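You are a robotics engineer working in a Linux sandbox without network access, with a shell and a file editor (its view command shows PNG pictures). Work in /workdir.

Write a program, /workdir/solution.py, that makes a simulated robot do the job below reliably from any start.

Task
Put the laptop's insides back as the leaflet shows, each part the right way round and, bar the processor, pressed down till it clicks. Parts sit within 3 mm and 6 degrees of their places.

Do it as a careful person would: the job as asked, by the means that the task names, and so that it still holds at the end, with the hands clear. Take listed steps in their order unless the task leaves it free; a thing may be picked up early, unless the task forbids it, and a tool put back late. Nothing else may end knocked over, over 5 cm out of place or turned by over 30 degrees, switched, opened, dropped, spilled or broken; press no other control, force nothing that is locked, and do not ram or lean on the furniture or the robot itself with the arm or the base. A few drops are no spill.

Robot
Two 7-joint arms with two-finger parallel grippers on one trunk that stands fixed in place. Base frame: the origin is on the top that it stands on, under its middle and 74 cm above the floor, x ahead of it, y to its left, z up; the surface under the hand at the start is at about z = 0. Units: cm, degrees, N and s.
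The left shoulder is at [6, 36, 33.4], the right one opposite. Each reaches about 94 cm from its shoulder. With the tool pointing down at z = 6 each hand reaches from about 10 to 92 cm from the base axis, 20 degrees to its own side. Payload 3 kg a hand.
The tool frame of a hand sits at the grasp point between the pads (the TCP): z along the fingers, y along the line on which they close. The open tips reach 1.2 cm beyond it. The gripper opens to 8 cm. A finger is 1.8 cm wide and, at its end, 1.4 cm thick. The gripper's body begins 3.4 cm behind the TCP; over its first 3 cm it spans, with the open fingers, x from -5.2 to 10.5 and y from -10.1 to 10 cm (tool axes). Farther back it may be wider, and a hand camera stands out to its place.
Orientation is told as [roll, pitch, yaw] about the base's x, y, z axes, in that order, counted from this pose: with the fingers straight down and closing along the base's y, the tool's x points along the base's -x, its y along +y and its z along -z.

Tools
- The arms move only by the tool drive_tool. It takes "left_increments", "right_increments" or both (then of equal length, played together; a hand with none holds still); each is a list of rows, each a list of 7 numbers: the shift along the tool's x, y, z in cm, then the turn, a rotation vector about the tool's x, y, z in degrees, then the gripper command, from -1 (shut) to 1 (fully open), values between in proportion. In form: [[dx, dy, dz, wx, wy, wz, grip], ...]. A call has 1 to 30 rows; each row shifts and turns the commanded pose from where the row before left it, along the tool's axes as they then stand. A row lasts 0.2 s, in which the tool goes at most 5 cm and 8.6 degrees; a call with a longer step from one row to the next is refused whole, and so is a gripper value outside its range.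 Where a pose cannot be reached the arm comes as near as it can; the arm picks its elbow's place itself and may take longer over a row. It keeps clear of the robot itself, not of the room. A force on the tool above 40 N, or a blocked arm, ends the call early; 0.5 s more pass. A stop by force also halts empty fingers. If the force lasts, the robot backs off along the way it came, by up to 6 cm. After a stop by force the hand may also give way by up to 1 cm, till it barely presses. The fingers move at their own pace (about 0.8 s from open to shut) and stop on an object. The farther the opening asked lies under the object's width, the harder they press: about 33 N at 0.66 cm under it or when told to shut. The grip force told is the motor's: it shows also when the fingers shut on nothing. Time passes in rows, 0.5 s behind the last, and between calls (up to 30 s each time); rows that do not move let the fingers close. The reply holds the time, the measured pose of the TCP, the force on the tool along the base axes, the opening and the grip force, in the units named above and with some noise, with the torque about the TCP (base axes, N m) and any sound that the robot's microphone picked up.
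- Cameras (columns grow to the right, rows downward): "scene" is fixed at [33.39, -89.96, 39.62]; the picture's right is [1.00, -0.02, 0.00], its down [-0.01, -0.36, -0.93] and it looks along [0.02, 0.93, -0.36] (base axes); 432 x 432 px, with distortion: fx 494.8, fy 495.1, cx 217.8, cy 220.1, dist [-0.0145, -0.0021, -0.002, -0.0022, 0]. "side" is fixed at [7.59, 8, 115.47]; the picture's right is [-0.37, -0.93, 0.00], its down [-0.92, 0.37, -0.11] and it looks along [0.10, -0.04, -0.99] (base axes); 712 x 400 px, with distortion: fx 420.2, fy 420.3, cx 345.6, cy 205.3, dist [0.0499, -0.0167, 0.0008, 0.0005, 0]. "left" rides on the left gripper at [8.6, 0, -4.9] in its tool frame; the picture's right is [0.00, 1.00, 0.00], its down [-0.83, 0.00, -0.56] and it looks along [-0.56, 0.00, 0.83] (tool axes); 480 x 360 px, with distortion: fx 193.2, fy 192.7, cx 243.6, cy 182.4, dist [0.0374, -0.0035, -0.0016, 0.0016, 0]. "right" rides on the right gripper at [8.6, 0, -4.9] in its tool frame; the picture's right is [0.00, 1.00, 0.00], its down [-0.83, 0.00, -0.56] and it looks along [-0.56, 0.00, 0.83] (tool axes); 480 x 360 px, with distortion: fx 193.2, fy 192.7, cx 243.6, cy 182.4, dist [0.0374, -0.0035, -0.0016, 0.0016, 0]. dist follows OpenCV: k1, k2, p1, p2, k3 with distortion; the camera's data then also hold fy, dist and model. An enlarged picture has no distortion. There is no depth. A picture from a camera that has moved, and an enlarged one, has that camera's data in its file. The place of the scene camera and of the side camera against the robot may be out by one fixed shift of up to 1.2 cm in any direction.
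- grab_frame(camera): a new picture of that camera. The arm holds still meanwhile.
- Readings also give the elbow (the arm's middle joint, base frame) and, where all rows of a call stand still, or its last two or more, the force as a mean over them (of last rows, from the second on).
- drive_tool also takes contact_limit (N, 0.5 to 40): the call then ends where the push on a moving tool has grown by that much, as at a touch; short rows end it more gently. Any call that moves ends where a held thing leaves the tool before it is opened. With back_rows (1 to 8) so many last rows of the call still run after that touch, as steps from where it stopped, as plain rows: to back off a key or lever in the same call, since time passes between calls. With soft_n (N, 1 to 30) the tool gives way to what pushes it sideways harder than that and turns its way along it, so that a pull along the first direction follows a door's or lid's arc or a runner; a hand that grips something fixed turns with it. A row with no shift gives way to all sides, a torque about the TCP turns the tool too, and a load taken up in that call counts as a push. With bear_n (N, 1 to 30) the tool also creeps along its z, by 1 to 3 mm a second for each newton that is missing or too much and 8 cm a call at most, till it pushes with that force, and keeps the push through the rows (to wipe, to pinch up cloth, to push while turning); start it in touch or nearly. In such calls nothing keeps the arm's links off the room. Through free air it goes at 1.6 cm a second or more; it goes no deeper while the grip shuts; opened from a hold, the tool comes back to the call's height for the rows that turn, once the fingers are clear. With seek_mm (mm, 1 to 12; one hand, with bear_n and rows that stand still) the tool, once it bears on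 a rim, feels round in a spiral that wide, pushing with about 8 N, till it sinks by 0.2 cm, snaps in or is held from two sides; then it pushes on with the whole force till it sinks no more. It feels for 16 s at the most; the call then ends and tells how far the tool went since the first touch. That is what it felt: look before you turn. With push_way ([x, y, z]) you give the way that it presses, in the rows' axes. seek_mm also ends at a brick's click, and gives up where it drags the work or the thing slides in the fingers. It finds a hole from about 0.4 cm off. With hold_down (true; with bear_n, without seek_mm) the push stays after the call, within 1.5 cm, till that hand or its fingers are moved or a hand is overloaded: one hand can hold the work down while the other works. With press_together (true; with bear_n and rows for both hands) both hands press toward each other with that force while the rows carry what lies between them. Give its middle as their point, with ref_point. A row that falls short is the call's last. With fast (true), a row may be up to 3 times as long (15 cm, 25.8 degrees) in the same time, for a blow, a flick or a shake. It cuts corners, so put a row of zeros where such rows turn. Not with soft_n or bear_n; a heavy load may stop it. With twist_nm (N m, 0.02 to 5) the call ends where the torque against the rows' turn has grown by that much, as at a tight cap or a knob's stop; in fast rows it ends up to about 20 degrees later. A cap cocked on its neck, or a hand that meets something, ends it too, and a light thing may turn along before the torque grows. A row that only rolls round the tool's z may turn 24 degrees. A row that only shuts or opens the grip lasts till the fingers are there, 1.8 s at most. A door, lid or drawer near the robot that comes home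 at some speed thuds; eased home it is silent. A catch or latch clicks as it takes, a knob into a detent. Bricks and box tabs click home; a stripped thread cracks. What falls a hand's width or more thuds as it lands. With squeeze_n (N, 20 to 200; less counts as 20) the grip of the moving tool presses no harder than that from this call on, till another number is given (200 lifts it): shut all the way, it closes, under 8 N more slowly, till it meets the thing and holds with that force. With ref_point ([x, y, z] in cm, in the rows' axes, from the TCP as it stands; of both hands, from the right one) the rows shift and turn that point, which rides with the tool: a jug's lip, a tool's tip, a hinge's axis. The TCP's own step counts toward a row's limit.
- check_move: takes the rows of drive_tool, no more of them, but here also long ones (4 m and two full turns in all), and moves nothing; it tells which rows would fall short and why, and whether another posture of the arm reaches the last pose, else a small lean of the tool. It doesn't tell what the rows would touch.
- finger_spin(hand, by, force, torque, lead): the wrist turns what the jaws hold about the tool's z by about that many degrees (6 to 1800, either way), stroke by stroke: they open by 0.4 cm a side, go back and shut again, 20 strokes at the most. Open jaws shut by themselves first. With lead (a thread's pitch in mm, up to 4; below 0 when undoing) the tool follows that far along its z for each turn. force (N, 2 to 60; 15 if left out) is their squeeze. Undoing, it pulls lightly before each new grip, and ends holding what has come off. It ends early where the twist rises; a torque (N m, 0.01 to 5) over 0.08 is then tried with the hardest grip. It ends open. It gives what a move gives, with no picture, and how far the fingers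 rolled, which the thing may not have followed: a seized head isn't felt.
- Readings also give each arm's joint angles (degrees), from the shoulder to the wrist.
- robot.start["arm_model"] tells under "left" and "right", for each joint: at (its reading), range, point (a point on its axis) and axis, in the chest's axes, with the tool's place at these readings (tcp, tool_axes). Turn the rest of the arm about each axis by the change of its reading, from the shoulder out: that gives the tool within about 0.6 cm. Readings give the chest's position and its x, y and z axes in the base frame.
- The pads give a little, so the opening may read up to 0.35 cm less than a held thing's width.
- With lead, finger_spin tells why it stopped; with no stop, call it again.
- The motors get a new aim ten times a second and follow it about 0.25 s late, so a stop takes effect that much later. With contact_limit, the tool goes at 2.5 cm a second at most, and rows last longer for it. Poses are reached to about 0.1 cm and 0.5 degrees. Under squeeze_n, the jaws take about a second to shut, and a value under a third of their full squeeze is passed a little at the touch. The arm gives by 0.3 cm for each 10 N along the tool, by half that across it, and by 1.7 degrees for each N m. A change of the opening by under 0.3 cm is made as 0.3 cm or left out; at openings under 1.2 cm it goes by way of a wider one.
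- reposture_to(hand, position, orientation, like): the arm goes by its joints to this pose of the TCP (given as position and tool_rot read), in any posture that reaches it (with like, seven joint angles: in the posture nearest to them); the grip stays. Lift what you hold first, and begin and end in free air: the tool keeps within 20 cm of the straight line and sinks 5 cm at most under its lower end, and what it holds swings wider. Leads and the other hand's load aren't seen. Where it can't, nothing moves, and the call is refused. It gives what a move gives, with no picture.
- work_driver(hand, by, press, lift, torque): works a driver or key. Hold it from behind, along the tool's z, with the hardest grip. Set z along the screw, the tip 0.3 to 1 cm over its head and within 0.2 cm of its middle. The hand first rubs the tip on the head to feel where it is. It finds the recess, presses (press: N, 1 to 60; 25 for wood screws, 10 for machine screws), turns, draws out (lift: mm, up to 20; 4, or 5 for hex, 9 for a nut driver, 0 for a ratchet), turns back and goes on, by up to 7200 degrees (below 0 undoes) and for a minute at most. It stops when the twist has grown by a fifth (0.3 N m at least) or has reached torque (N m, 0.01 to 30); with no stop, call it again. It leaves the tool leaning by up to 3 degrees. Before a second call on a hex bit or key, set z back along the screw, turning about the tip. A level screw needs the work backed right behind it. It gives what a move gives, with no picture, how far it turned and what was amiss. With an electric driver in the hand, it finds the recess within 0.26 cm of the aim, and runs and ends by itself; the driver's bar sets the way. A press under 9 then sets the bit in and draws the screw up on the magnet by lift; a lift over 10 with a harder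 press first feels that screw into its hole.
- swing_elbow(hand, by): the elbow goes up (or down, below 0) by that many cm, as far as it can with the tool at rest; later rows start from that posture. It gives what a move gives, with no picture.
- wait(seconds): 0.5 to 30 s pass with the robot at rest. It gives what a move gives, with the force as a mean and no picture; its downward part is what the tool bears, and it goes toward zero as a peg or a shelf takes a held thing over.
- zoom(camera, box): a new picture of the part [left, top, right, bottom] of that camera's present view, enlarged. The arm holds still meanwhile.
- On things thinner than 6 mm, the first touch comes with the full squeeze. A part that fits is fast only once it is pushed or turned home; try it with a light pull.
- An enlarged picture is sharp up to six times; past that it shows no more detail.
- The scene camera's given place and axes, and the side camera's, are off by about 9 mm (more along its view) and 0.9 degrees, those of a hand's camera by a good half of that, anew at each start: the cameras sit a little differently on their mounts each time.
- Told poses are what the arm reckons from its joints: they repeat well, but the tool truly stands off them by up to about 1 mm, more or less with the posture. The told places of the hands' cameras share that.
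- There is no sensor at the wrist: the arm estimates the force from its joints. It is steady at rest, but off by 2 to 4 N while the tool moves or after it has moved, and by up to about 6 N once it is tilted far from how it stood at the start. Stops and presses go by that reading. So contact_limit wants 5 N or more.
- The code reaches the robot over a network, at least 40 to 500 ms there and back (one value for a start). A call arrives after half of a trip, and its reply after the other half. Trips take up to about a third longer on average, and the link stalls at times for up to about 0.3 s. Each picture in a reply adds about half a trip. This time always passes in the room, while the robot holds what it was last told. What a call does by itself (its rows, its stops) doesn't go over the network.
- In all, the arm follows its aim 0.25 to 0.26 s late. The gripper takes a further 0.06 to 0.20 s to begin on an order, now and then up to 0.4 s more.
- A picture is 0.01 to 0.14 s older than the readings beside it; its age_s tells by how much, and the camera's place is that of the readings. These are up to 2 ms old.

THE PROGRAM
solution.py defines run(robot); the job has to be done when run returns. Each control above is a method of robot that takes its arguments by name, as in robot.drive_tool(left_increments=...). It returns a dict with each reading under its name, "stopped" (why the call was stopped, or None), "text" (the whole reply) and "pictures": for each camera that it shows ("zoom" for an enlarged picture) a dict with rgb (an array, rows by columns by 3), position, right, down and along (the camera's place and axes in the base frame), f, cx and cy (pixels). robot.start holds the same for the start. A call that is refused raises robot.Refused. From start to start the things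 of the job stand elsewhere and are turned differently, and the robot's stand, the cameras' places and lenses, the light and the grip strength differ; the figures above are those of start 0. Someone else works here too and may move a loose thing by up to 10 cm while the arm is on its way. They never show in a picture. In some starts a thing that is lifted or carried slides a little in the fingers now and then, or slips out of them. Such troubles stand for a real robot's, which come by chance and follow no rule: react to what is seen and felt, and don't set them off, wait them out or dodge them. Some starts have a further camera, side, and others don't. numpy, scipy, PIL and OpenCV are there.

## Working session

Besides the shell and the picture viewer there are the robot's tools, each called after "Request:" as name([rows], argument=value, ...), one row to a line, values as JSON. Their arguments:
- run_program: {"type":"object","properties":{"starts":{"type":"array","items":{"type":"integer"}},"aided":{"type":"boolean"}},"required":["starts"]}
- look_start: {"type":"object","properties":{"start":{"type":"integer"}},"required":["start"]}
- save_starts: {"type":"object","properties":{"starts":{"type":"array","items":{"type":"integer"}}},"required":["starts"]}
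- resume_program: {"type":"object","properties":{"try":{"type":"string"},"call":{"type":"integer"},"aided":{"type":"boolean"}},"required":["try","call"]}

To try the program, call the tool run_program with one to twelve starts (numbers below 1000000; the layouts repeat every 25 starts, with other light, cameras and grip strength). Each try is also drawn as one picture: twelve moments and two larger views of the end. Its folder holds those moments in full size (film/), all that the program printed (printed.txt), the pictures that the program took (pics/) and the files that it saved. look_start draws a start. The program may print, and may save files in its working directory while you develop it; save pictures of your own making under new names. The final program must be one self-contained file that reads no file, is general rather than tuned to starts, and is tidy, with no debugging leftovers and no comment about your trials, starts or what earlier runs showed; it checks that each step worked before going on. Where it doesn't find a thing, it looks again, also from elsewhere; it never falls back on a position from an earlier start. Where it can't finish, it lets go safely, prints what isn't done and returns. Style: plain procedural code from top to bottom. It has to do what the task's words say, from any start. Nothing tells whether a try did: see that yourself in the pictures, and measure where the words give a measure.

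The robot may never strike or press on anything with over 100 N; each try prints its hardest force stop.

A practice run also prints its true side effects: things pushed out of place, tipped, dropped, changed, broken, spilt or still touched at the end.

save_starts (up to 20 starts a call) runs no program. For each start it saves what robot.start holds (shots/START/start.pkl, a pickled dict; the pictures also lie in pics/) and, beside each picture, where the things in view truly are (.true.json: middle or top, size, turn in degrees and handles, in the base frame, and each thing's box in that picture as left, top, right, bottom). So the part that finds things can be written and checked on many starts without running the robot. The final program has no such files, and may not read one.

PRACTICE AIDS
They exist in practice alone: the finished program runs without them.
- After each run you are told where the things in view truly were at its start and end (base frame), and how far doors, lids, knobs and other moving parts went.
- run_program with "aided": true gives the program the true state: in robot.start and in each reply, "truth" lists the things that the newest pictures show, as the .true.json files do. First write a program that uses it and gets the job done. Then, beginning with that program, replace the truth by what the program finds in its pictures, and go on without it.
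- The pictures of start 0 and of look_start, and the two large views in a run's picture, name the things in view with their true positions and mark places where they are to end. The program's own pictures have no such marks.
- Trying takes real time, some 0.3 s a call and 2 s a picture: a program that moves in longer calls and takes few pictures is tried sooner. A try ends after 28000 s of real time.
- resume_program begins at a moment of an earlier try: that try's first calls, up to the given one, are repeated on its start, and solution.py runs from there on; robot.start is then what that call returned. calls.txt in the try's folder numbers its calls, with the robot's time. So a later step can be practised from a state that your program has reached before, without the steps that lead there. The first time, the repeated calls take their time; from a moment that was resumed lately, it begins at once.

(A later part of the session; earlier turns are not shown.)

```bash
cd /workdir; for r in 301 303 305 320 319; do echo "=== $r"; grep -E "^  stroke|sunken|stroked|TROUBLE|STOPPED|Error|plan " runs/035_start$r/log.txt | cut -c1-150 | tail -32; done
```

```text
=== 301
   stroked [862 1730s] [0.   0.42]
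  sunken [871 1737s] 3 [-0.36 10.14] yaw 177
  stroke [871 1737s] left step [0.  0.5] tip [-0.36 12.19  1.24] yaw 0 pitch -8 cost 0.8
   stroked [903 1802s] [0.   0.37]
  sunken [912 1809s] 3 [-0.36 10.16] yaw 0
  stroke [912 1809s] left step [0.  0.5] tip [-0.36 12.1   1.24] yaw -180 pitch 8 cost 1.3
   stroked [944 1875s] [0.   0.41]
  sunken [953 1884s] 3 [-0.31 10.17] yaw 0
  stroke [953 1884s] left step [0.  0.5] tip [-0.31 12.11  1.24] yaw 0 pitch -8 cost 2.5
   stroked [980 1937s] [0.   0.41]
  sunken [989 1943s] 3 [-0.26 10.18] yaw 0
  stroke [989 1943s] right step [-0.25  0.43] tip [-1.06 12.12  1.24] yaw 0 pitch -8 cost 3.0
   stroked [1019 2006s] [-0.21  0.36]
  sunken [1028 2012s] 3 [-0.52 10.23] yaw 0
  stroke [1028 2012s] right step [0.25 0.43] tip [ 0.28 12.18  1.24] yaw 0 pitch -8 cost 0.9
   stroked [1060 2077s] [0.25 0.43]
  sunken [1069 2083s] 3 [-0.37 10.26] yaw 0
  stroke [1069 2083s] right step [-0.25  0.43] tip [-1.17 12.1   1.24] yaw -180 pitch 8 cost 1.6
   stroked [1099 2146s] [-0.18  0.32]
  sunken [1108 2156s] 3 [-0.56 10.23] yaw 0
  stroke [1108 2156s] right step [-0.25  0.43] tip [-1.36 12.17  1.24] yaw 0 pitch -8 cost 2.6
   stroked [1144 2232s] [-0.19  0.33]
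  sunken [1153 2238s] 3 [-0.85 10.21] yaw 0
  stroke [1153 2238s] right step [0.  0.5] tip [-0.84 12.15  1.24] yaw 0 pitch -8 cost 1.1
   stroked [1182 2295s] [0.   0.42]
  sunken [1191 2302s] 3 [-0.85 10.22] yaw 0
  stroke [1191 2302s] right step [0.25 0.43] tip [-0.04 12.17  1.24] yaw 0 pitch -8 cost 3.1
   stroked [1226 2375s] [0.21 0.37]
  sunken [1235 2381s] 3 [-0.58 10.24] yaw 0
    caught = is_caught(part) if watch_sunken(part) else is_found_caught(part, [])
    if len(TRACK)>9 and np.linalg.norm(TRACK[-1]-TRACK[-9])<0.3: raise RuntimeError('dev: no progress')
RuntimeError: dev: no progress
=== 303
   stroked [453 939s] [0.   0.41]
  sunken [462 949s] 3 [-4.09 10.19] yaw 3
  stroke [462 949s] left step [0.  0.5] tip [-4.09 12.13  1.24] yaw -180 pitch 8 cost 1.7
   stroked [491 1012s] [0.   0.44]
  sunken [500 1022s] 3 [-4.09 10.23] yaw 0
  stroke [500 1022s] right step [0.  0.5] tip [-4.09 12.17  1.24] yaw 0 pitch -8 cost 2.8
   stroked [545 1127s] [0.   0.37]
  sunken [554 1135s] 3 [-4.19 10.19] yaw 0
  stroke [554 1135s] right step [-0.25  0.43] tip [-4.99 12.14  1.24] yaw -180 pitch 8 cost 1.6
   stroked [589 1214s] [-0.19  0.32]
  sunken [598 1224s] 3 [-4.43 10.17] yaw 0
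  stroke [598 1224s] right step [-0.25  0.43] tip [-5.23 12.11  1.24] yaw 0 pitch -8 cost 2.7
   stroked [631 1294s] [-0.19  0.33]
  sunken [640 1301s] 3 [-4.71 10.19] yaw 0
  stroke [640 1301s] right step [0.  0.5] tip [-4.71 12.14  1.24] yaw 0 pitch -8 cost 2.5
   stroked [672 1369s] [0.   0.37]
  sunken [681 1375s] 3 [-4.71 10.21] yaw 0
  stroke [681 1375s] right step [0.  0.5] tip [-4.71 12.15  1.24] yaw -180 pitch 8 cost 3.1
   stroked [708 1433s] [0.  0.4]
  sunken [717 1442s] 3 [-4.71 10.21] yaw 0
  stroke [717 1442s] right step [0.  0.5] tip [-4.71 12.15  1.24] yaw 0 pitch -8 cost 4.2
   stroked [750 1513s] [0.   0.38]
  sunken [759 1520s] 3 [-4.71 10.2 ] yaw 0
  stroke [759 1520s] right step [0.25 0.43] tip [-3.91 12.14  1.24] yaw -180 pitch 8 cost 5.0
   stroked [796 1603s] [0.19 0.33]
  sunken [805 1612s] 3 [-4.52 10.18] yaw 0
  stroke [805 1612s] left step [0.25 0.43] tip [-3.72 12.12  1.24] yaw 0 pitch -8 cost 5.1
   stroked [832 1671s] [0.18 0.32]
  sunken [841 1680s] 3 [-4.29 10.2 ] yaw 0
    caught = is_caught(part) if watch_sunken(part) else is_found_caught(part, [])
    if len(TRACK)>9 and np.linalg.norm(TRACK[-1]-TRACK[-9])<0.3: raise RuntimeError('dev: no progress')
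RuntimeError: dev: no progress
=== 305
  stroke [990 2170s] right step [-1.41  1.42] tip [ 7.88 -1.78  1.23] yaw 45 pitch -0 cost 1.0
     STOPPED [1062 2362s] drive_tool stopped in row 4 (right hand): the force on the tool passed its limit at 40 N (the readings are from after the st
   stroked [1064 2364s] [-1.17  1.18]
  sunken [1073 2371s] 3 [ 6.86 -0.6 ] yaw 168
  stroke [1073 2371s] right step [-0.76  2.9 ] tip [ 6.76 -0.9   1.23] yaw 45 pitch -0 cost 1.1
   stroked [1181 2659s] [-0.61  2.31]
  sunken [1190 2666s] 3 [6.16 1.86] yaw 168
  stroke [1190 2666s] right step [0.01 3.  ] tip [6.15 1.56 1.23] yaw 45 pitch -0 cost 0.9
   stroked [1303 2968s] [0.01 2.37]
  sunken [1312 2976s] 3 [6.17 4.38] yaw 168
  stroke [1312 2976s] right step [0.01 3.  ] tip [6.17 4.08 1.23] yaw 45 pitch -0 cost 0.8
   stroked [1425 3279s] [0.01 2.39]
  sunken [1434 3286s] 3 [6.13 6.97] yaw 168
  stroke [1434 3286s] right step [0.01 3.  ] tip [6.13 6.67 1.23] yaw 0 pitch -0 cost 1.0
   stroked [1543 3577s] [0.01 2.37]
  sunken [1552 3586s] 3 [6.14 9.64] yaw 165
  stroke [1552 3586s] right step [0.  0.5] tip [ 5.45 12.09  1.24] yaw 0 pitch -8 cost 2.1
   stroked [1577 3637s] [0.   0.38]
  sunken [1586 3645s] 3 [6.2  9.98] yaw 165
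  stroke [1586 3645s] right step [0.  0.5] tip [ 6.   12.12  1.24] yaw 0 pitch -8 cost 1.0
   stroked [1615 3709s] [0.   0.37]
  sunken [1624 3716s] 3 [ 6.2  10.44] yaw 165
  stroke [1624 3716s] right step [0.  0.5] tip [ 6.2  12.09  1.24] yaw 0 pitch -8 cost 0.7
   stroked [1653 3780s] [0.   0.38]
  sunken [1662 3789s] 3 [ 6.2  10.88] yaw 165
  stroke [1662 3789s] right step [0.  0.5] tip [ 6.2  12.12  1.24] yaw 0 pitch -8 cost 0.7
   stroked [1691 3852s] [0.   0.38]
  sunken [1700 3861s] 3 [ 6.2  11.31] yaw 165
  stroke [1700 3861s] right step [0.  0.5] tip [ 6.2  12.15  1.24] yaw 0 pitch -8 cost 0.7
    PUSH.clear(); r=f(pl); log('     '+' '.join(PUSH[::max(1,len(PUSH)//8)])); log('   stroked',at(),(r@ROOM.frame[:3,:3])[:2]); return r
    if ROBOT.now['time_s']>LIMIT[0]: raise RuntimeError('dev time limit')
RuntimeError: dev time limit
=== 320
   stroked [1312 2697s] [0.2  0.35]
  sunken [1321 2702s] 3 [0.52 9.99] yaw 90
  stroke [1321 2702s] right step [-0.25  0.43] tip [-0.68 12.13  1.24] yaw -0 pitch -8 cost 1.8
   stroked [1345 2742s] [-0.22  0.37]
  sunken [1354 2747s] 3 [ 0.46 10.02] yaw 90
  stroke [1354 2747s] right step [-0.25  0.43] tip [-0.75 12.16  1.24] yaw 180 pitch 8 cost 1.9
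   stroked [1373 2778s] [-0.2   0.34]
  sunken [1382 2787s] 3 [ 0.36 10.  ] yaw 90
  stroke [1382 2787s] right step [0.25 0.43] tip [ 1.56 12.15  1.24] yaw -0 pitch -8 cost 2.3
   stroked [1413 2847s] [0.22 0.38]
  sunken [1422 2852s] 3 [ 0.53 10.03] yaw 90
  stroke [1422 2852s] right step [-0.25  0.43] tip [-0.67 12.18  1.24] yaw 180 pitch 8 cost 2.4
     STOPPED [1436 2878s] drive_tool stopped in row 6 (right hand): the force on the tool passed its limit at 40 N (the readings are from after the st
   stroked [1437 2880s] [-0.34  0.58]
  sunken [1446 2887s] 3 [ 0.49 10.07] yaw 90
  stroke [1446 2887s] right step [0.25 0.43] tip [ 1.69 12.21  1.24] yaw -0 pitch -8 cost 2.8
     STOPPED [1467 2926s] drive_tool stopped in row 5 (right hand): the force on the tool passed its limit at 40 N (the readings are from after the st
   stroked [1468 2928s] [0.34 0.59]
  sunken [1477 2934s] 3 [ 0.58 10.05] yaw 90
  stroke [1477 2934s] right step [0.69 0.4 ] tip [ 0.88 12.2   1.24] yaw 180 pitch 8 cost 3.6
   stroked [1505 2987s] [0.58 0.33]
  sunken [1514 2995s] 3 [ 0.86 10.04] yaw 90
  stroke [1514 2995s] right step [-0.   0.5] tip [ 0.86 12.18  1.24] yaw 180 pitch 8 cost 2.6
   stroked [1531 3027s] [-0.    0.81]
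  sunken [1540 3036s] 3 [ 0.86 10.05] yaw 90
  stroke [1540 3036s] right step [-0.   0.5] tip [ 0.86 12.19  1.24] yaw -0 pitch -8 cost 3.0
     STOPPED [1555 3060s] drive_tool stopped in row 5 (right hand): the force on the tool passed its limit at 44 N (the readings are from after the st
   stroked [1557 3063s] [-0.    0.54]
  sunken [1566 3069s] 3 [ 0.81 10.04] yaw 90
    caught = is_caught(part) if watch_sunken(part) else is_found_caught(part, [])
    if len(TRACK)>9 and np.linalg.norm(TRACK[-1]-TRACK[-9])<0.3: raise RuntimeError('dev: no progress')
RuntimeError: dev: no progress
=== 319
  sunken [404 790s] 3 [4.83 9.23] yaw 63
  stroke [404 790s] right step [0.  0.8] tip [4.92 8.93 1.23] yaw 0 pitch -0 cost 0.8
   stroked [444 875s] [0.   0.62]
  sunken [453 882s] 3 [4.78 9.9 ] yaw 63
  stroke [453 882s] right step [0.  0.5] tip [ 4.68 12.15  1.24] yaw 0 pitch -8 cost 1.2
   stroked [481 932s] [0.   0.37]
  sunken [490 937s] 3 [ 4.78 10.27] yaw 63
  stroke [490 937s] right step [0.  0.5] tip [ 4.78 12.12  1.24] yaw 0 pitch -8 cost 0.8
   stroked [517 987s] [0.   0.37]
  sunken [526 992s] 3 [ 4.73 10.64] yaw 63
  stroke [526 992s] right step [0.  0.5] tip [ 4.73 12.08  1.24] yaw 0 pitch -8 cost 0.8
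   stroked [553 1042s] [0.   0.38]
  sunken [562 1047s] 3 [ 4.68 11.08] yaw 66
  stroke [562 1047s] right step [0.  0.5] tip [ 4.68 12.12  1.24] yaw 0 pitch -8 cost 0.8
   stroked [591 1102s] [0.   0.38]
  sunken [600 1107s] 3 [ 4.68 11.5 ] yaw 66
  stroke [600 1107s] right step [0.  0.5] tip [ 4.68 12.14  1.24] yaw 0 pitch -8 cost 0.8
   stroked [629 1162s] [0.   0.38]
  sunken [638 1167s] 3 [ 4.63 11.99] yaw 69
  stroke [638 1167s] right step [0.  0.5] tip [ 4.63 12.13  1.24] yaw 0 pitch -8 cost 0.7
   stroked [663 1211s] [0.   0.38]
  sunken [672 1219s] 3 [ 4.63 12.47] yaw 66
  stroke [672 1219s] right step [0.  0.5] tip [ 4.63 12.11  1.24] yaw 0 pitch -8 cost 0.7
     STOPPED [689 1248s] drive_tool stopped in row 2 (right hand): the force on the tool passed its limit at 40 N (the readings are from after the sto
   stroked [690 1250s] [0.   0.26]
  sunken [699 1258s] 3 [ 4.74 13.43] yaw 69
  plan [707 1270s] main board right SEAT w 2.97 [-0.44  1.23  1.31] pitch 0 depth 1.01 drop 0.00 spread 0.9 cost 1.8
     STOPPED [818 1550s] drive_tool stopped in row 4 (right hand): the force on the tool passed its limit at 40 N (the readings are from after the sto
   TROUBLE [819 1551s] the main board did not come up
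  plan [830 1568s] main board right SEAT w 2.97 [-0.44  1.23  1.31] pitch 12 depth 1.01 drop 0.00 spread 0.9 cost 2.6
    if ROBOT.now['time_s']>LIMIT[0]: raise RuntimeError('dev time limit')
RuntimeError: dev time limit
```

```bash
cd /workdir && for r in 320 303 ; do echo "=== $r"; grep -E "^  stroke|sunken" runs/035_start$r/log.txt | cut -c1-120 | head -64 | sed 's/stroke \[[0-9]* /st [/; s/sunken \[[0-9]* /    -> [/' | paste - - | cut -c1-170; done; for r in 308 309 315; do echo "=== $r"; grep -E "^  stroke|sunken" runs/035_start$r/log.txt | cut -c1-120 | sed 's/stroke \[[0-9]* /st [/; s/sunken \[[0-9]* /    -> [/' | paste - - | cut -c1-170 | tail -14; done
```

```text
=== 320
      -> [111s] 24 [ 1.  -2.3] yaw 102	      -> [135s] 3 [ 0.95 -2.3 ] yaw 102
  st [135s] left step [-0.4   0.69] tip [ 1.05 -2.3   1.23] yaw -0 pitch -0 cost 1.5	      -> [285s] 3 [ 0.65 -1.67] yaw 102
  st [285s] left step [-0.92  0.92] tip [ 0.75 -1.77  1.23] yaw -45 pitch -0 cost 1.3	      -> [493s] 3 [-0.04 -0.99] yaw 99
  st [493s] left step [-1.17  4.35] tip [ 0.06 -1.29  1.23] yaw -45 pitch -0 cost 1.8	      -> [984s] 3 [-0.74  1.93] yaw 99
  st [984s] left step [-0.01  4.5 ] tip [-0.74  1.33  1.23] yaw -45 pitch -0 cost 1.7	      -> [1353s] 3 [-0.74  4.39] yaw 96
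  st [1353s] left step [-0.01  4.5 ] tip [-0.74  4.09  1.23] yaw -45 pitch -0 cost 1.7	      -> [2003s] 3 [-0.69  6.96] yaw 93
  st [2003s] left step [0.77 2.9 ] tip [-0.79  6.66  1.23] yaw -0 pitch -0 cost 1.5	      -> [2202s] 3 [-0.28  8.71] yaw 93
  st [2202s] left step [0.33 1.26] tip [-0.28  8.41  1.23] yaw -0 pitch -0 cost 1.5	      -> [2310s] 3 [-0.06  9.48] yaw 93
  st [2310s] left step [0.21 0.77] tip [-0.16  8.98  1.23] yaw -0 pitch -0 cost 1.5	      -> [2418s] 3 [0.12 9.95] yaw 93
  st [2418s] left step [-0.   0.5] tip [ 0.12 12.19  1.24] yaw -0 pitch -8 cost 1.8	      -> [2468s] 3 [0.12 9.92] yaw 90
  st [2468s] left step [-0.   0.5] tip [ 0.12 12.16  1.24] yaw -0 pitch -8 cost 2.5	      -> [2519s] 3 [0.12 9.93] yaw 90
  st [2519s] left step [-0.   0.5] tip [ 0.12 12.18  1.24] yaw 180 pitch 8 cost 2.7	      -> [2587s] 3 [0.07 9.94] yaw 90
  st [2587s] right step [0.25 0.43] tip [ 1.27 12.19  1.24] yaw -0 pitch -8 cost 3.7	      -> [2662s] 3 [ 0.42 10.  ] yaw 90
  st [2662s] right step [0.25 0.43] tip [ 1.62 12.14  1.24] yaw -0 pitch -8 cost 1.3	      -> [2702s] 3 [0.52 9.99] yaw 90
  st [2702s] right step [-0.25  0.43] tip [-0.68 12.13  1.24] yaw -0 pitch -8 cost 1.8	      -> [2747s] 3 [ 0.46 10.02] yaw 90
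  st [2747s] right step [-0.25  0.43] tip [-0.75 12.16  1.24] yaw 180 pitch 8 cost 1.9	      -> [2787s] 3 [ 0.36 10.  ] yaw 90
  st [2787s] right step [0.25 0.43] tip [ 1.56 12.15  1.24] yaw -0 pitch -8 cost 2.3	      -> [2852s] 3 [ 0.53 10.03] yaw 90
  st [2852s] right step [-0.25  0.43] tip [-0.67 12.18  1.24] yaw 180 pitch 8 cost 2.4	      -> [2887s] 3 [ 0.49 10.07] yaw 90
  st [2887s] right step [0.25 0.43] tip [ 1.69 12.21  1.24] yaw -0 pitch -8 cost 2.8	      -> [2934s] 3 [ 0.58 10.05] yaw 90
  st [2934s] right step [0.69 0.4 ] tip [ 0.88 12.2   1.24] yaw 180 pitch 8 cost 3.6	      -> [2995s] 3 [ 0.86 10.04] yaw 90
  st [2995s] right step [-0.   0.5] tip [ 0.86 12.18  1.24] yaw 180 pitch 8 cost 2.6	      -> [3036s] 3 [ 0.86 10.05] yaw 90
  st [3036s] right step [-0.   0.5] tip [ 0.86 12.19  1.24] yaw -0 pitch -8 cost 3.0	      -> [3069s] 3 [ 0.81 10.04] yaw 90
    caught = is_caught(part) if watch_sunken(part) else is_found_caught(part, [])	
=== 303
      -> [141s] 24 [-5.5   5.11] yaw 6	      -> [171s] 3 [-5.45  5.16] yaw 6
  st [171s] left step [0.78 2.9 ] tip [-5.55  4.86  1.23] yaw -45 pitch -0 cost 1.1	      -> [514s] 3 [-4.87  7.26] yaw 6
  st [514s] left step [0.78 2.9 ] tip [-4.88  6.76  1.23] yaw 0 pitch -0 cost 1.4	      -> [765s] 3 [-4.3   9.38] yaw 3
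  st [765s] left step [0.21 0.77] tip [-4.4   8.88  1.23] yaw 0 pitch -0 cost 1.2	      -> [859s] 3 [-4.14 10.08] yaw 6
  st [859s] left step [0.  0.5] tip [-4.14 12.12  1.24] yaw 0 pitch -8 cost 1.2	      -> [949s] 3 [-4.09 10.19] yaw 3
  st [949s] left step [0.  0.5] tip [-4.09 12.13  1.24] yaw -180 pitch 8 cost 1.7	      -> [1022s] 3 [-4.09 10.23] yaw 0
  st [1022s] right step [0.  0.5] tip [-4.09 12.17  1.24] yaw 0 pitch -8 cost 2.8	      -> [1135s] 3 [-4.19 10.19] yaw 0
  st [1135s] right step [-0.25  0.43] tip [-4.99 12.14  1.24] yaw -180 pitch 8 cost 1.6	      -> [1224s] 3 [-4.43 10.17] yaw 0
  st [1224s] right step [-0.25  0.43] tip [-5.23 12.11  1.24] yaw 0 pitch -8 cost 2.7	      -> [1301s] 3 [-4.71 10.19] yaw 0
  st [1301s] right step [0.  0.5] tip [-4.71 12.14  1.24] yaw 0 pitch -8 cost 2.5	      -> [1375s] 3 [-4.71 10.21] yaw 0
  st [1375s] right step [0.  0.5] tip [-4.71 12.15  1.24] yaw -180 pitch 8 cost 3.1	      -> [1442s] 3 [-4.71 10.21] yaw 0
  st [1442s] right step [0.  0.5] tip [-4.71 12.15  1.24] yaw 0 pitch -8 cost 4.2	      -> [1520s] 3 [-4.71 10.2 ] yaw 0
  st [1520s] right step [0.25 0.43] tip [-3.91 12.14  1.24] yaw -180 pitch 8 cost 5.0	      -> [1612s] 3 [-4.52 10.18] yaw 0
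  st [1612s] left step [0.25 0.43] tip [-3.72 12.12  1.24] yaw 0 pitch -8 cost 5.1	      -> [1680s] 3 [-4.29 10.2 ] yaw 0
    caught = is_caught(part) if watch_sunken(part) else is_found_caught(part, [])	
=== 308
  st [2118s] left step [0. 2.] tip [6.45 7.64 1.23] yaw 0 pitch -0 cost 0.8	      -> [2278s] 3 [6.45 8.99] yaw 144
  st [2278s] left step [0.  0.8] tip [6.55 8.89 1.23] yaw 0 pitch -0 cost 0.7	      -> [2376s] 3 [6.41 9.62] yaw 144
  st [2376s] left step [0.  0.5] tip [ 6.21 12.17  1.24] yaw 0 pitch -8 cost 1.5	      -> [2435s] 3 [6.36 9.99] yaw 147
  st [2435s] left step [0.  0.5] tip [ 6.26 12.14  1.24] yaw 0 pitch -8 cost 1.0	      -> [2487s] 3 [ 6.31 10.2 ] yaw 147
  st [2487s] left step [0.  0.5] tip [ 6.31 12.14  1.24] yaw 0 pitch -8 cost 0.9	      -> [2543s] 3 [ 6.36 10.52] yaw 144
  st [2543s] left step [0.  0.5] tip [ 6.36 12.16  1.24] yaw 0 pitch -8 cost 0.8	      -> [2595s] 3 [ 6.31 10.78] yaw 147
  st [2595s] left step [0.  0.5] tip [ 6.31 12.13  1.24] yaw 0 pitch -8 cost 0.8	      -> [2652s] 3 [ 6.31 11.06] yaw 147
  st [2652s] left step [0.  0.5] tip [ 6.31 12.1   1.24] yaw 0 pitch -8 cost 0.7	      -> [2711s] 3 [ 6.26 11.43] yaw 147
  st [2711s] left step [0.  0.5] tip [ 6.26 12.17  1.24] yaw 0 pitch -8 cost 0.7	      -> [2747s] 3 [ 6.26 11.58] yaw 147
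  st [2747s] left step [0.  0.5] tip [ 6.26 12.13  1.24] yaw 0 pitch -8 cost 0.7	      -> [2798s] 3 [ 6.26 11.91] yaw 147
  st [2798s] left step [0.  0.5] tip [ 6.26 12.15  1.24] yaw 0 pitch -8 cost 0.7	      -> [2851s] 3 [ 6.21 12.4 ] yaw 147
  st [2851s] left step [0.  0.5] tip [ 6.21 12.15  1.24] yaw 0 pitch -8 cost 0.7	      -> [2905s] 3 [ 6.21 12.87] yaw 147
  st [2905s] left step [0.  0.5] tip [ 6.31 12.11  1.24] yaw 0 pitch -8 cost 0.9	      -> [2940s] 3 [ 6.46 13.42] yaw 144
  st [2940s] left step [0.  0.5] tip [ 6.66 12.16  1.24] yaw 0 pitch -8 cost 1.9	      -> [2974s] 3 [ 6.26 14.26] yaw 144
=== 309
      -> [112s] 24 [-7.33  5.36] yaw 54	      -> [148s] 3 [-7.48  5.31] yaw 54
  st [148s] right step [-0.79  2.89] tip [-7.38  5.11  1.23] yaw 45 pitch -0 cost 1.1	      -> [484s] 3 [-8.21  8.  ] yaw 54
  st [484s] right step [-0.53  1.93] tip [-8.31  7.8   1.23] yaw -0 pitch -0 cost 1.3	      -> [728s] 3 [-8.78  9.77] yaw 54
  st [728s] right step [-0.   0.5] tip [-8.18 12.11  1.24] yaw -0 pitch -8 cost 1.8	      -> [797s] 3 [-8.78 10.14] yaw 54
  st [797s] right step [-0.   0.5] tip [-8.68 12.18  1.24] yaw -0 pitch -8 cost 1.2	      -> [870s] 3 [-8.78 10.58] yaw 54
  st [870s] right step [-0.   0.5] tip [-8.18 12.13  1.24] yaw -0 pitch -8 cost 1.7	      -> [938s] 3 [-8.83 11.06] yaw 57
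  st [938s] right step [-0.   0.5] tip [-8.13 12.11  1.24] yaw -0 pitch -8 cost 1.8	      -> [1002s] 3 [-8.88 11.45] yaw 60
  st [1002s] right step [-0.   0.5] tip [-9.08 12.19  1.24] yaw -0 pitch -8 cost 1.3	      -> [1038s] 3 [-8.94 11.58] yaw 60
  st [1038s] right step [-0.   0.5] tip [-8.13 12.12  1.24] yaw -0 pitch -8 cost 1.9	      -> [1100s] 3 [-8.94 12.02] yaw 63
  st [1100s] right step [-0.   0.5] tip [-8.93 12.16  1.24] yaw -0 pitch -8 cost 1.1	      -> [1161s] 3 [-8.94 12.54] yaw 63
  st [1161s] right step [-0.   0.5] tip [-8.93 12.19  1.24] yaw -0 pitch -8 cost 1.1	      -> [1202s] 3 [-8.64 13.29] yaw 57
  st [1202s] right step [-0.   0.5] tip [-8.13 12.14  1.24] yaw -0 pitch -8 cost 2.0	      -> [1229s] 3 [-8.55 13.9 ] yaw 57
=== 315
  st [1471s] right step [-0.  2.] tip [6.51 7.48 1.23] yaw -0 pitch -0 cost 0.8	      -> [1595s] 3 [6.66 8.65] yaw 48
  st [1595s] right step [-0.   1.3] tip [6.66 8.35 1.23] yaw -0 pitch -0 cost 0.7	      -> [1683s] 3 [6.66 9.32] yaw 45
  st [1683s] right step [-0.21  0.77] tip [6.56 8.92 1.23] yaw -0 pitch -0 cost 0.8	      -> [1764s] 3 [6.55 9.87] yaw 45
  st [1764s] right step [-0.   0.5] tip [ 6.65 12.12  1.24] yaw -0 pitch -8 cost 1.0	      -> [1816s] 3 [ 6.55 10.18] yaw 45
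  st [1816s] right step [-0.   0.5] tip [ 6.55 12.12  1.24] yaw -0 pitch -8 cost 0.8	      -> [1870s] 3 [ 6.6  10.51] yaw 45
  st [1870s] right step [-0.   0.5] tip [ 6.6  12.16  1.24] yaw -0 pitch -8 cost 0.8	      -> [1895s] 3 [ 6.6  10.61] yaw 45
  st [1895s] right step [-0.   0.5] tip [ 6.6  12.15  1.24] yaw -0 pitch -8 cost 2.4	      -> [1924s] 3 [ 6.6  10.69] yaw 45
  st [1924s] left step [-0.   0.5] tip [ 6.6  12.14  1.24] yaw -0 pitch -8 cost 2.8	      -> [1981s] 3 [ 6.55 11.  ] yaw 45
  st [1981s] left step [-0.   0.5] tip [ 6.55 12.15  1.24] yaw -0 pitch -8 cost 0.7	      -> [2039s] 3 [ 6.55 11.44] yaw 45
  st [2039s] left step [-0.   0.5] tip [ 6.55 12.18  1.24] yaw -0 pitch -8 cost 0.7	      -> [2102s] 3 [ 6.6  11.87] yaw 45
  st [2102s] left step [-0.   0.5] tip [ 6.6  12.12  1.24] yaw -0 pitch -8 cost 0.7	      -> [2154s] 3 [ 6.65 12.29] yaw 45
  st [2154s] left step [-0.   0.5] tip [ 6.65 12.13  1.24] yaw -0 pitch -8 cost 0.7	      -> [2206s] 3 [ 6.7  12.77] yaw 45
  st [2206s] left step [-0.   0.5] tip [ 6.7  12.11  1.24] yaw -0 pitch -8 cost 0.8	      -> [2246s] 3 [ 7.35 13.4 ] yaw 36
  st [2246s] left step [-0.   0.5] tip [ 7.15 12.15  1.24] yaw -0 pitch -8 cost 1.8	      -> [2273s] 3 [ 7.35 13.98] yaw 33
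```

```bash
cd /workdir && grep -n "COOLING FAN" -A46 runs/035_start315/log.txt | cut -c1-200; echo; grep -n "MAIN BOARD" -A14 runs/035_start319/log.txt | cut -c1-200; echo; grep -n "POWER JACK" -A70 runs/035_start310/log.txt | cut -c1-200 | grep -v "^[0-9]*-      [a-oq-z]"
```

```text
164:COOLING FAN [1255 2351s]
165-  examine [1261 2355s] cooling fan left True [22.5  28.03  1.19] yaw -71 tilt 10 ev 0.58 
166-  plan [1261 2355s] cooling fan left SEAT w 5.60 [0.  0.  1.1] pitch 45 depth 0.95 drop 0.00 spread 0.9 cost 3.3
167-   TROUBLE [1264 2358s] the cooling fan is no longer where it was
168-   recognise [1271 2364s] 2 views cpu 1 None
169-  examine [1271 2364s] cooling fan left False False False 
170-   recognise [1274 2367s] 1 views cpu 0 
171-      cooling fan [15.14 31.06  0.58] yaw -75 tilt 2
172-  examine [1280 2372s] cooling fan left True [15.18 31.11  0.55] yaw -75 tilt 0 ev 0.58 
173-  slideplan [1280 2372s] cooling fan ('left', array([ 2.5 , -4.33,  0.  ]))
174-   touch [1280 2372s] left [17.23 29.98  2.5 ] yaw 0 tilt 46
175-     check row 5: the arm would meet the robot's body; short by 1.9 cm and 6.0 degrees; another posture of the arm reache
176-     check row 9: the arm would meet the robot's body; short by 0.4 cm and 0.0 degrees; another posture of the arm reache
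177-     check row 13: the arm would meet the robot's body; short by 0.5 cm and 0.0 degrees; another posture of the arm reach
178-     check row 16: the arm would meet the robot's body; short by 0.5 cm and 0.0 degrees; another posture of the arm reach
179-     check row 17: the arm would meet the robot's body; short by 10.6 cm and 0.0 degrees; another posture of the arm reac
180-     stretch [1285 2372s] left [-14.7, 11.1, -6.2, 166.0, 11.7, 55.1, -1.4]
181-     check row 10: the arm would meet the robot's body; short by 2.5 cm and 0.0 degrees; another posture of the arm reach
182-     check row 12: the arm would meet the robot's body; short by 2.5 cm and 0.0 degrees; another posture of the arm reach
183-     check row 13: the arm would meet the robot's body; short by 0.4 cm and 0.0 degrees; another posture of the arm reach
184-     check row 15: the arm would meet the robot's body; short by 0.4 cm and 0.0 degrees; another posture of the arm reach
185-     check row 17: the arm would meet the robot's body; short by 2.6 cm and 0.0 degrees; another posture of the arm reach
186-   TROUBLE [1293 2384s] the left hand has no way to [17. 30.  5.]
187-  examine [1299 2389s] cooling fan left True [15.2  31.11  0.55] yaw -75 tilt 0 ev 0.50 
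188-  slideplan [1299 2389s] cooling fan ('left', array([ 2.5 , -4.33,  0.  ]))
189-   touch [1299 2389s] left [17.16 29.73  2.5 ] yaw -40 tilt 46
190-     check row 10: the arm would meet the robot's body; short by 0.3 cm and 2.0 degrees; another posture of the arm reach
191-     check row 14: the arm would meet the robot's body; short by 0.3 cm and 0.0 degrees; another posture of the arm reach
192-     check row 19: the arm would meet the robot's body; short by 2.5 cm and 0.0 degrees; another posture of the arm reach
193-     check row 21: the arm would meet the robot's body; short by 0.4 cm and 0.0 degrees; another posture of the arm reach
194-     check row 23: the arm would meet the robot's body; short by 2.6 cm and 0.0 degrees; another posture of the arm reach
195-     stretch [1304 2389s] left [3.7, 12.1, -22.8, 166.0, 16.3, 55.7, -4.9]
196-     check row 10: the arm would meet the robot's body; short by 2.5 cm and 0.0 degrees; another posture of the arm reach
197-     check row 11: the arm would meet the robot's body; short by 0.5 cm and 0.0 degrees; another posture of the arm reach
198-     check row 13: the arm would meet the robot's body; short by 0.5 cm and 0.0 degrees; another posture of the arm reach
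199-     check row 15: the arm would meet the robot's body; short by 0.7 cm and 0.0 degrees; another posture of the arm reach
200-     check row 17: the arm would meet the robot's body; short by 2.6 cm and 0.0 degrees; another posture of the arm reach
201-   TROUBLE [1312 2400s] the left hand has no way to [17. 30.  5.]
202-  examine [1318 2405s] cooling fan left True [15.17 31.13  0.55] yaw -75 tilt 0 ev 0.58 
203-  slideplan [1318 2405s] cooling fan ('left', array([ 2.5 , -4.33,  0.  ]))
204-   touch [1318 2405s] left [17.2  29.87  2.5 ] yaw -20 tilt 46
205-     check row 7: the arm would meet the robot's body; short by 1.1 cm and 6.0 degrees; another posture of the arm reache
206-     check row 10: the arm would meet the robot's body; short by 0.6 cm and 0.0 degrees; another posture of the arm reach
207-     check row 15: the arm would meet the robot's body; short by 0.5 cm and 0.0 degrees; another posture of the arm reach
208-     check row 18: the arm would meet the robot's body; short by 0.6 cm and 0.0 degrees; another posture of the arm reach
209-     check row 20: the arm would meet the robot's body; short by 2.6 cm and 0.0 degrees; another posture of the arm reach
210-     stretch [1323 2405s] left [4.4, 11.7, -23.5, 166.0, 16.5, 56.2, -4.7]

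84:MAIN BOARD [699 1258s]
85-   recognise [707 1270s] 2 views cpu 0 [21.9  22.66  1.08] yaw -107 tilt 2
86-  examine [707 1270s] main board left True [21.93 22.65  1.97] yaw -107 tilt 2 ev 0.41 
87-  plan [707 1270s] main board right SEAT w 2.97 [-0.44  1.23  1.31] pitch 0 depth 1.01 drop 0.00 spread 0.9 cost 1.8
88-     STOPPED [818 1550s] drive_tool stopped in row 4 (right hand): the force on the tool passed its limit at 40 N (the readings are from after the stop); the commanded pose is now the me
89-   draw_out [818 1550s] [-0.42  0.42  0.01 -0.25 -0.13  0.  ] [-1.4, -1.4, 0.0]
90-   TROUBLE [819 1551s] the main board did not come up
91-   release [820 1552s] [-19.77  20.61  -0.39  -0.04   1.75 -17.39] [-1.7, -1.5, 1.8]
92-   recognise [830 1568s] 2 views cpu 0 [21.43 22.86  0.98] yaw -106 tilt 1
93-  examine [830 1568s] main board left True [21.44 22.86  1.86] yaw -106 tilt 1 ev 0.46 
94-  plan [830 1568s] main board right SEAT w 2.97 [-0.44  1.23  1.31] pitch 12 depth 1.01 drop 0.00 spread 0.9 cost 2.6
95-Traceback (most recent call last):
96-  File "solution.py", line 2149, in _
97-    try: f(robot)
98-         ~^^^^^^^

227:POWER JACK [712 910s]
228-   recognise [720 920s] 2 views cpu 1 [31.34 22.73  0.8 ] yaw -98 tilt 94
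229-  examine [726 924s] power jack left True [31.28 22.27  0.86] yaw 81 tilt 74 ev 0.36 
230-  slideplan [726 924s] power jack ('left', array([-5.,  0.,  0.]))
231-   touch [726 924s] left [31.2  22.32  3.26] yaw 140 tilt 27
232-   touched [730 939s] [0.01 0.01 0.08] [3.1, 1.7, 0.4]
233-   recognise [738 952s] 2 views cpu 2 [28.85 22.44  0.77] yaw 1 tilt 97
234-     stretch [738 952s] left [-66.9, -48.2, 106.8, 150.5, 52.2, 64.0, -45.4]
235-  examine [747 969s] power jack left True [29.28 21.92  0.59] yaw -91 tilt 100 ev 0.40 
236-  plan [747 969s] power jack left ASIDE [46.42 43.95  0.74] yaw 180 tilt 42 w 1.40 [-0.8  0.   0.6] pitch 24 depth 0.52 drop 0.00 spread 0.9 cost 4.0
237-   hold [756 982s] w 1.50 [-0.03 -0.02 -0.02] [ 0.05 -0.99 -0.  ] 0.26
238-   hold [759 988s] w 1.50 [ 0.03 -0.02  0.03] [0.06 0.69 0.04] 0.31
239-   release [763 993s] [-0.03 -0.07 -0.06 -0.28 -0.    0.11] [1.7, 0.8, -0.3]
240-   recognise [771 1003s] 2 views cpu 1 [45.08 47.57  0.21] yaw 90 tilt 26
241-  examine [777 1009s] power jack left False False False 
242-   recognise [780 1016s] 1 views cpu 1 
243-      power jack [46.79 43.76  0.78] yaw 77 tilt 179
244-   recognise [786 1021s] 2 views cpu 1 [46.29 47.49  0.4 ] yaw 91 tilt 26
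245-  examine [792 1027s] power jack left False False False 
246-   recognise [798 1035s] 2 views cpu 2 None
247-  examine [798 1035s] power jack left False False False 
248-   recognise [804 1042s] 2 views cpu 1 None
249-  examine [804 1042s] power jack left False False False 
250-     stretch [848 1084s] right [89.6, 38.6, -137.3, 141.0, 26.6, 71.8, -23.5]
251-   recognise [863 1104s] 18 views cpu 7 
252-      power jack [41.39 18.64  3.18] yaw 100 tilt 22 
257-   recognise [869 1116s] 2 views cpu 1 None
258-  examine [869 1116s] power jack right False False False 
259-   recognise [875 1122s] 2 views cpu 2 None
260-  examine [875 1122s] power jack right False False False 
261-   recognise [931 1179s] 18 views cpu 11 
262-      power jack [ 56.83 -36.25   0.79] yaw 114 tilt 93 
267-   recognise [939 1198s] 2 views cpu 2 None
268-  examine [939 1198s] power jack right False False False 
269-   recognise [995 1253s] 18 views cpu 11 
270-      power jack [46.79 43.78  0.79] yaw 11 tilt 179 
275-   recognise [1001 1268s] 2 views cpu 1 [46.76 46.66  0.84] yaw -0 tilt 85
276-  examine [1007 1274s] power jack left False False False 
277-   recognise [1063 1333s] 18 views cpu 11 
278-      power jack [69.1  25.62  0.59] yaw -10 tilt 178 
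283-  examine [1063 1333s] power jack right False False False 
284-   recognise [1069 1351s] 2 views cpu 2 None
285-  examine [1069 1351s] power jack right False False False 
286-   TROUBLE [1069 1351s] the power jack was not found
287-Stopped: the power jack was not found
288-Not done: power jack, speaker, speaker, flat battery, hard drive
289-end [1071 1360s] cpu 176
```

```bash
cd /workdir && export OMP_NUM_THREADS=1 OPENBLAS_NUM_THREADS=1; python3 v/ex.py 035_start310 examine jack 726 6; sed -n '835,860p;1000,1004p' runs/035_start319/calls.txt | cut -c1-200; grep -E "slideplan|touch|TROUBLE" runs/035_start315/log.txt | tail -32 | cut -c1-150
```

```text
835 1582.7 s drive_tool
836 1582.7 s zoom
837 1584.0 s drive_tool
838 1585.0 s drive_tool
839 1588.0 s drive_tool
840 1589.2 s drive_tool
841 1590.5 s drive_tool
842 1591.3 s drive_tool
843 1593.9 s drive_tool
844 1596.5 s drive_tool
845 1599.1 s drive_tool
846 1601.7 s drive_tool
847 1604.3 s drive_tool
848 1607.0 s drive_tool
849 1609.6 s drive_tool
850 1612.2 s drive_tool
851 1614.7 s drive_tool
852 1617.3 s drive_tool
853 1619.9 s drive_tool
854 1622.5 s drive_tool
855 1625.2 s drive_tool
856 1627.7 s drive_tool
857 1630.3 s drive_tool
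858 1632.9 s drive_tool
859 1635.5 s drive_tool
860 1638.1 s drive_tool
1000 2002.0 s drive_tool
1001 2004.6 s drive_tool
1002 2007.2 s drive_tool
1003 2009.8 s drive_tool
1004 2012.4 s drive_tool
   TROUBLE [1426 2498s] the left hand has no way to [17. 30.  5.]
   TROUBLE [1433 2503s] the left hand cannot reach [16. 29.  1.]
   TROUBLE [1434 2503s] the left hand cannot reach [16. 29.  1.]
   TROUBLE [1435 2503s] the left hand cannot reach [16. 29.  1.]
   TROUBLE [1436 2503s] the left hand cannot reach [16. 29.  1.]
   TROUBLE [1437 2503s] the left hand cannot reach [16. 29.  1.]
   TROUBLE [1438 2503s] the left hand cannot reach [16. 29.  1.]
   TROUBLE [1439 2503s] the left hand cannot reach [16. 29.  1.]
   TROUBLE [1440 2503s] the left hand cannot reach [16. 29.  1.]
  slideplan [1440 2503s] cooling fan None
   TROUBLE [1440 2503s] there is no way to grip the cooling fan
  slideplan [1448 2512s] cooling fan None
   TROUBLE [1448 2512s] there is no way to grip the cooling fan
  slideplan [1455 2519s] cooling fan None
   TROUBLE [1455 2519s] there is no way to grip the cooling fan
  slideplan [1462 2525s] cooling fan None
   TROUBLE [1462 2525s] there is no way to grip the cooling fan
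  slideplan [1469 2531s] cooling fan None
   TROUBLE [1469 2531s] there is no way to grip the cooling fan
  slideplan [1476 2538s] cooling fan None
   TROUBLE [1476 2538s] there is no way to grip the cooling fan
  slideplan [1483 2545s] cooling fan None
   TROUBLE [1483 2545s] there is no way to grip the cooling fan
  slideplan [1490 2552s] cooling fan None
   TROUBLE [1490 2552s] there is no way to grip the cooling fan
  slideplan [1497 2557s] cooling fan None
   TROUBLE [1497 2557s] there is no way to grip the cooling fan
  slideplan [1504 2563s] cooling fan None
   TROUBLE [1504 2563s] there is no way to grip the cooling fan
  slideplan [1511 2568s] cooling fan None
   TROUBLE [1511 2568s] there is no way to grip the cooling fan
   TROUBLE [1512 2571s] the cooling fan is not in place; the last hitch was that there is no way to grip the cooling fan
```

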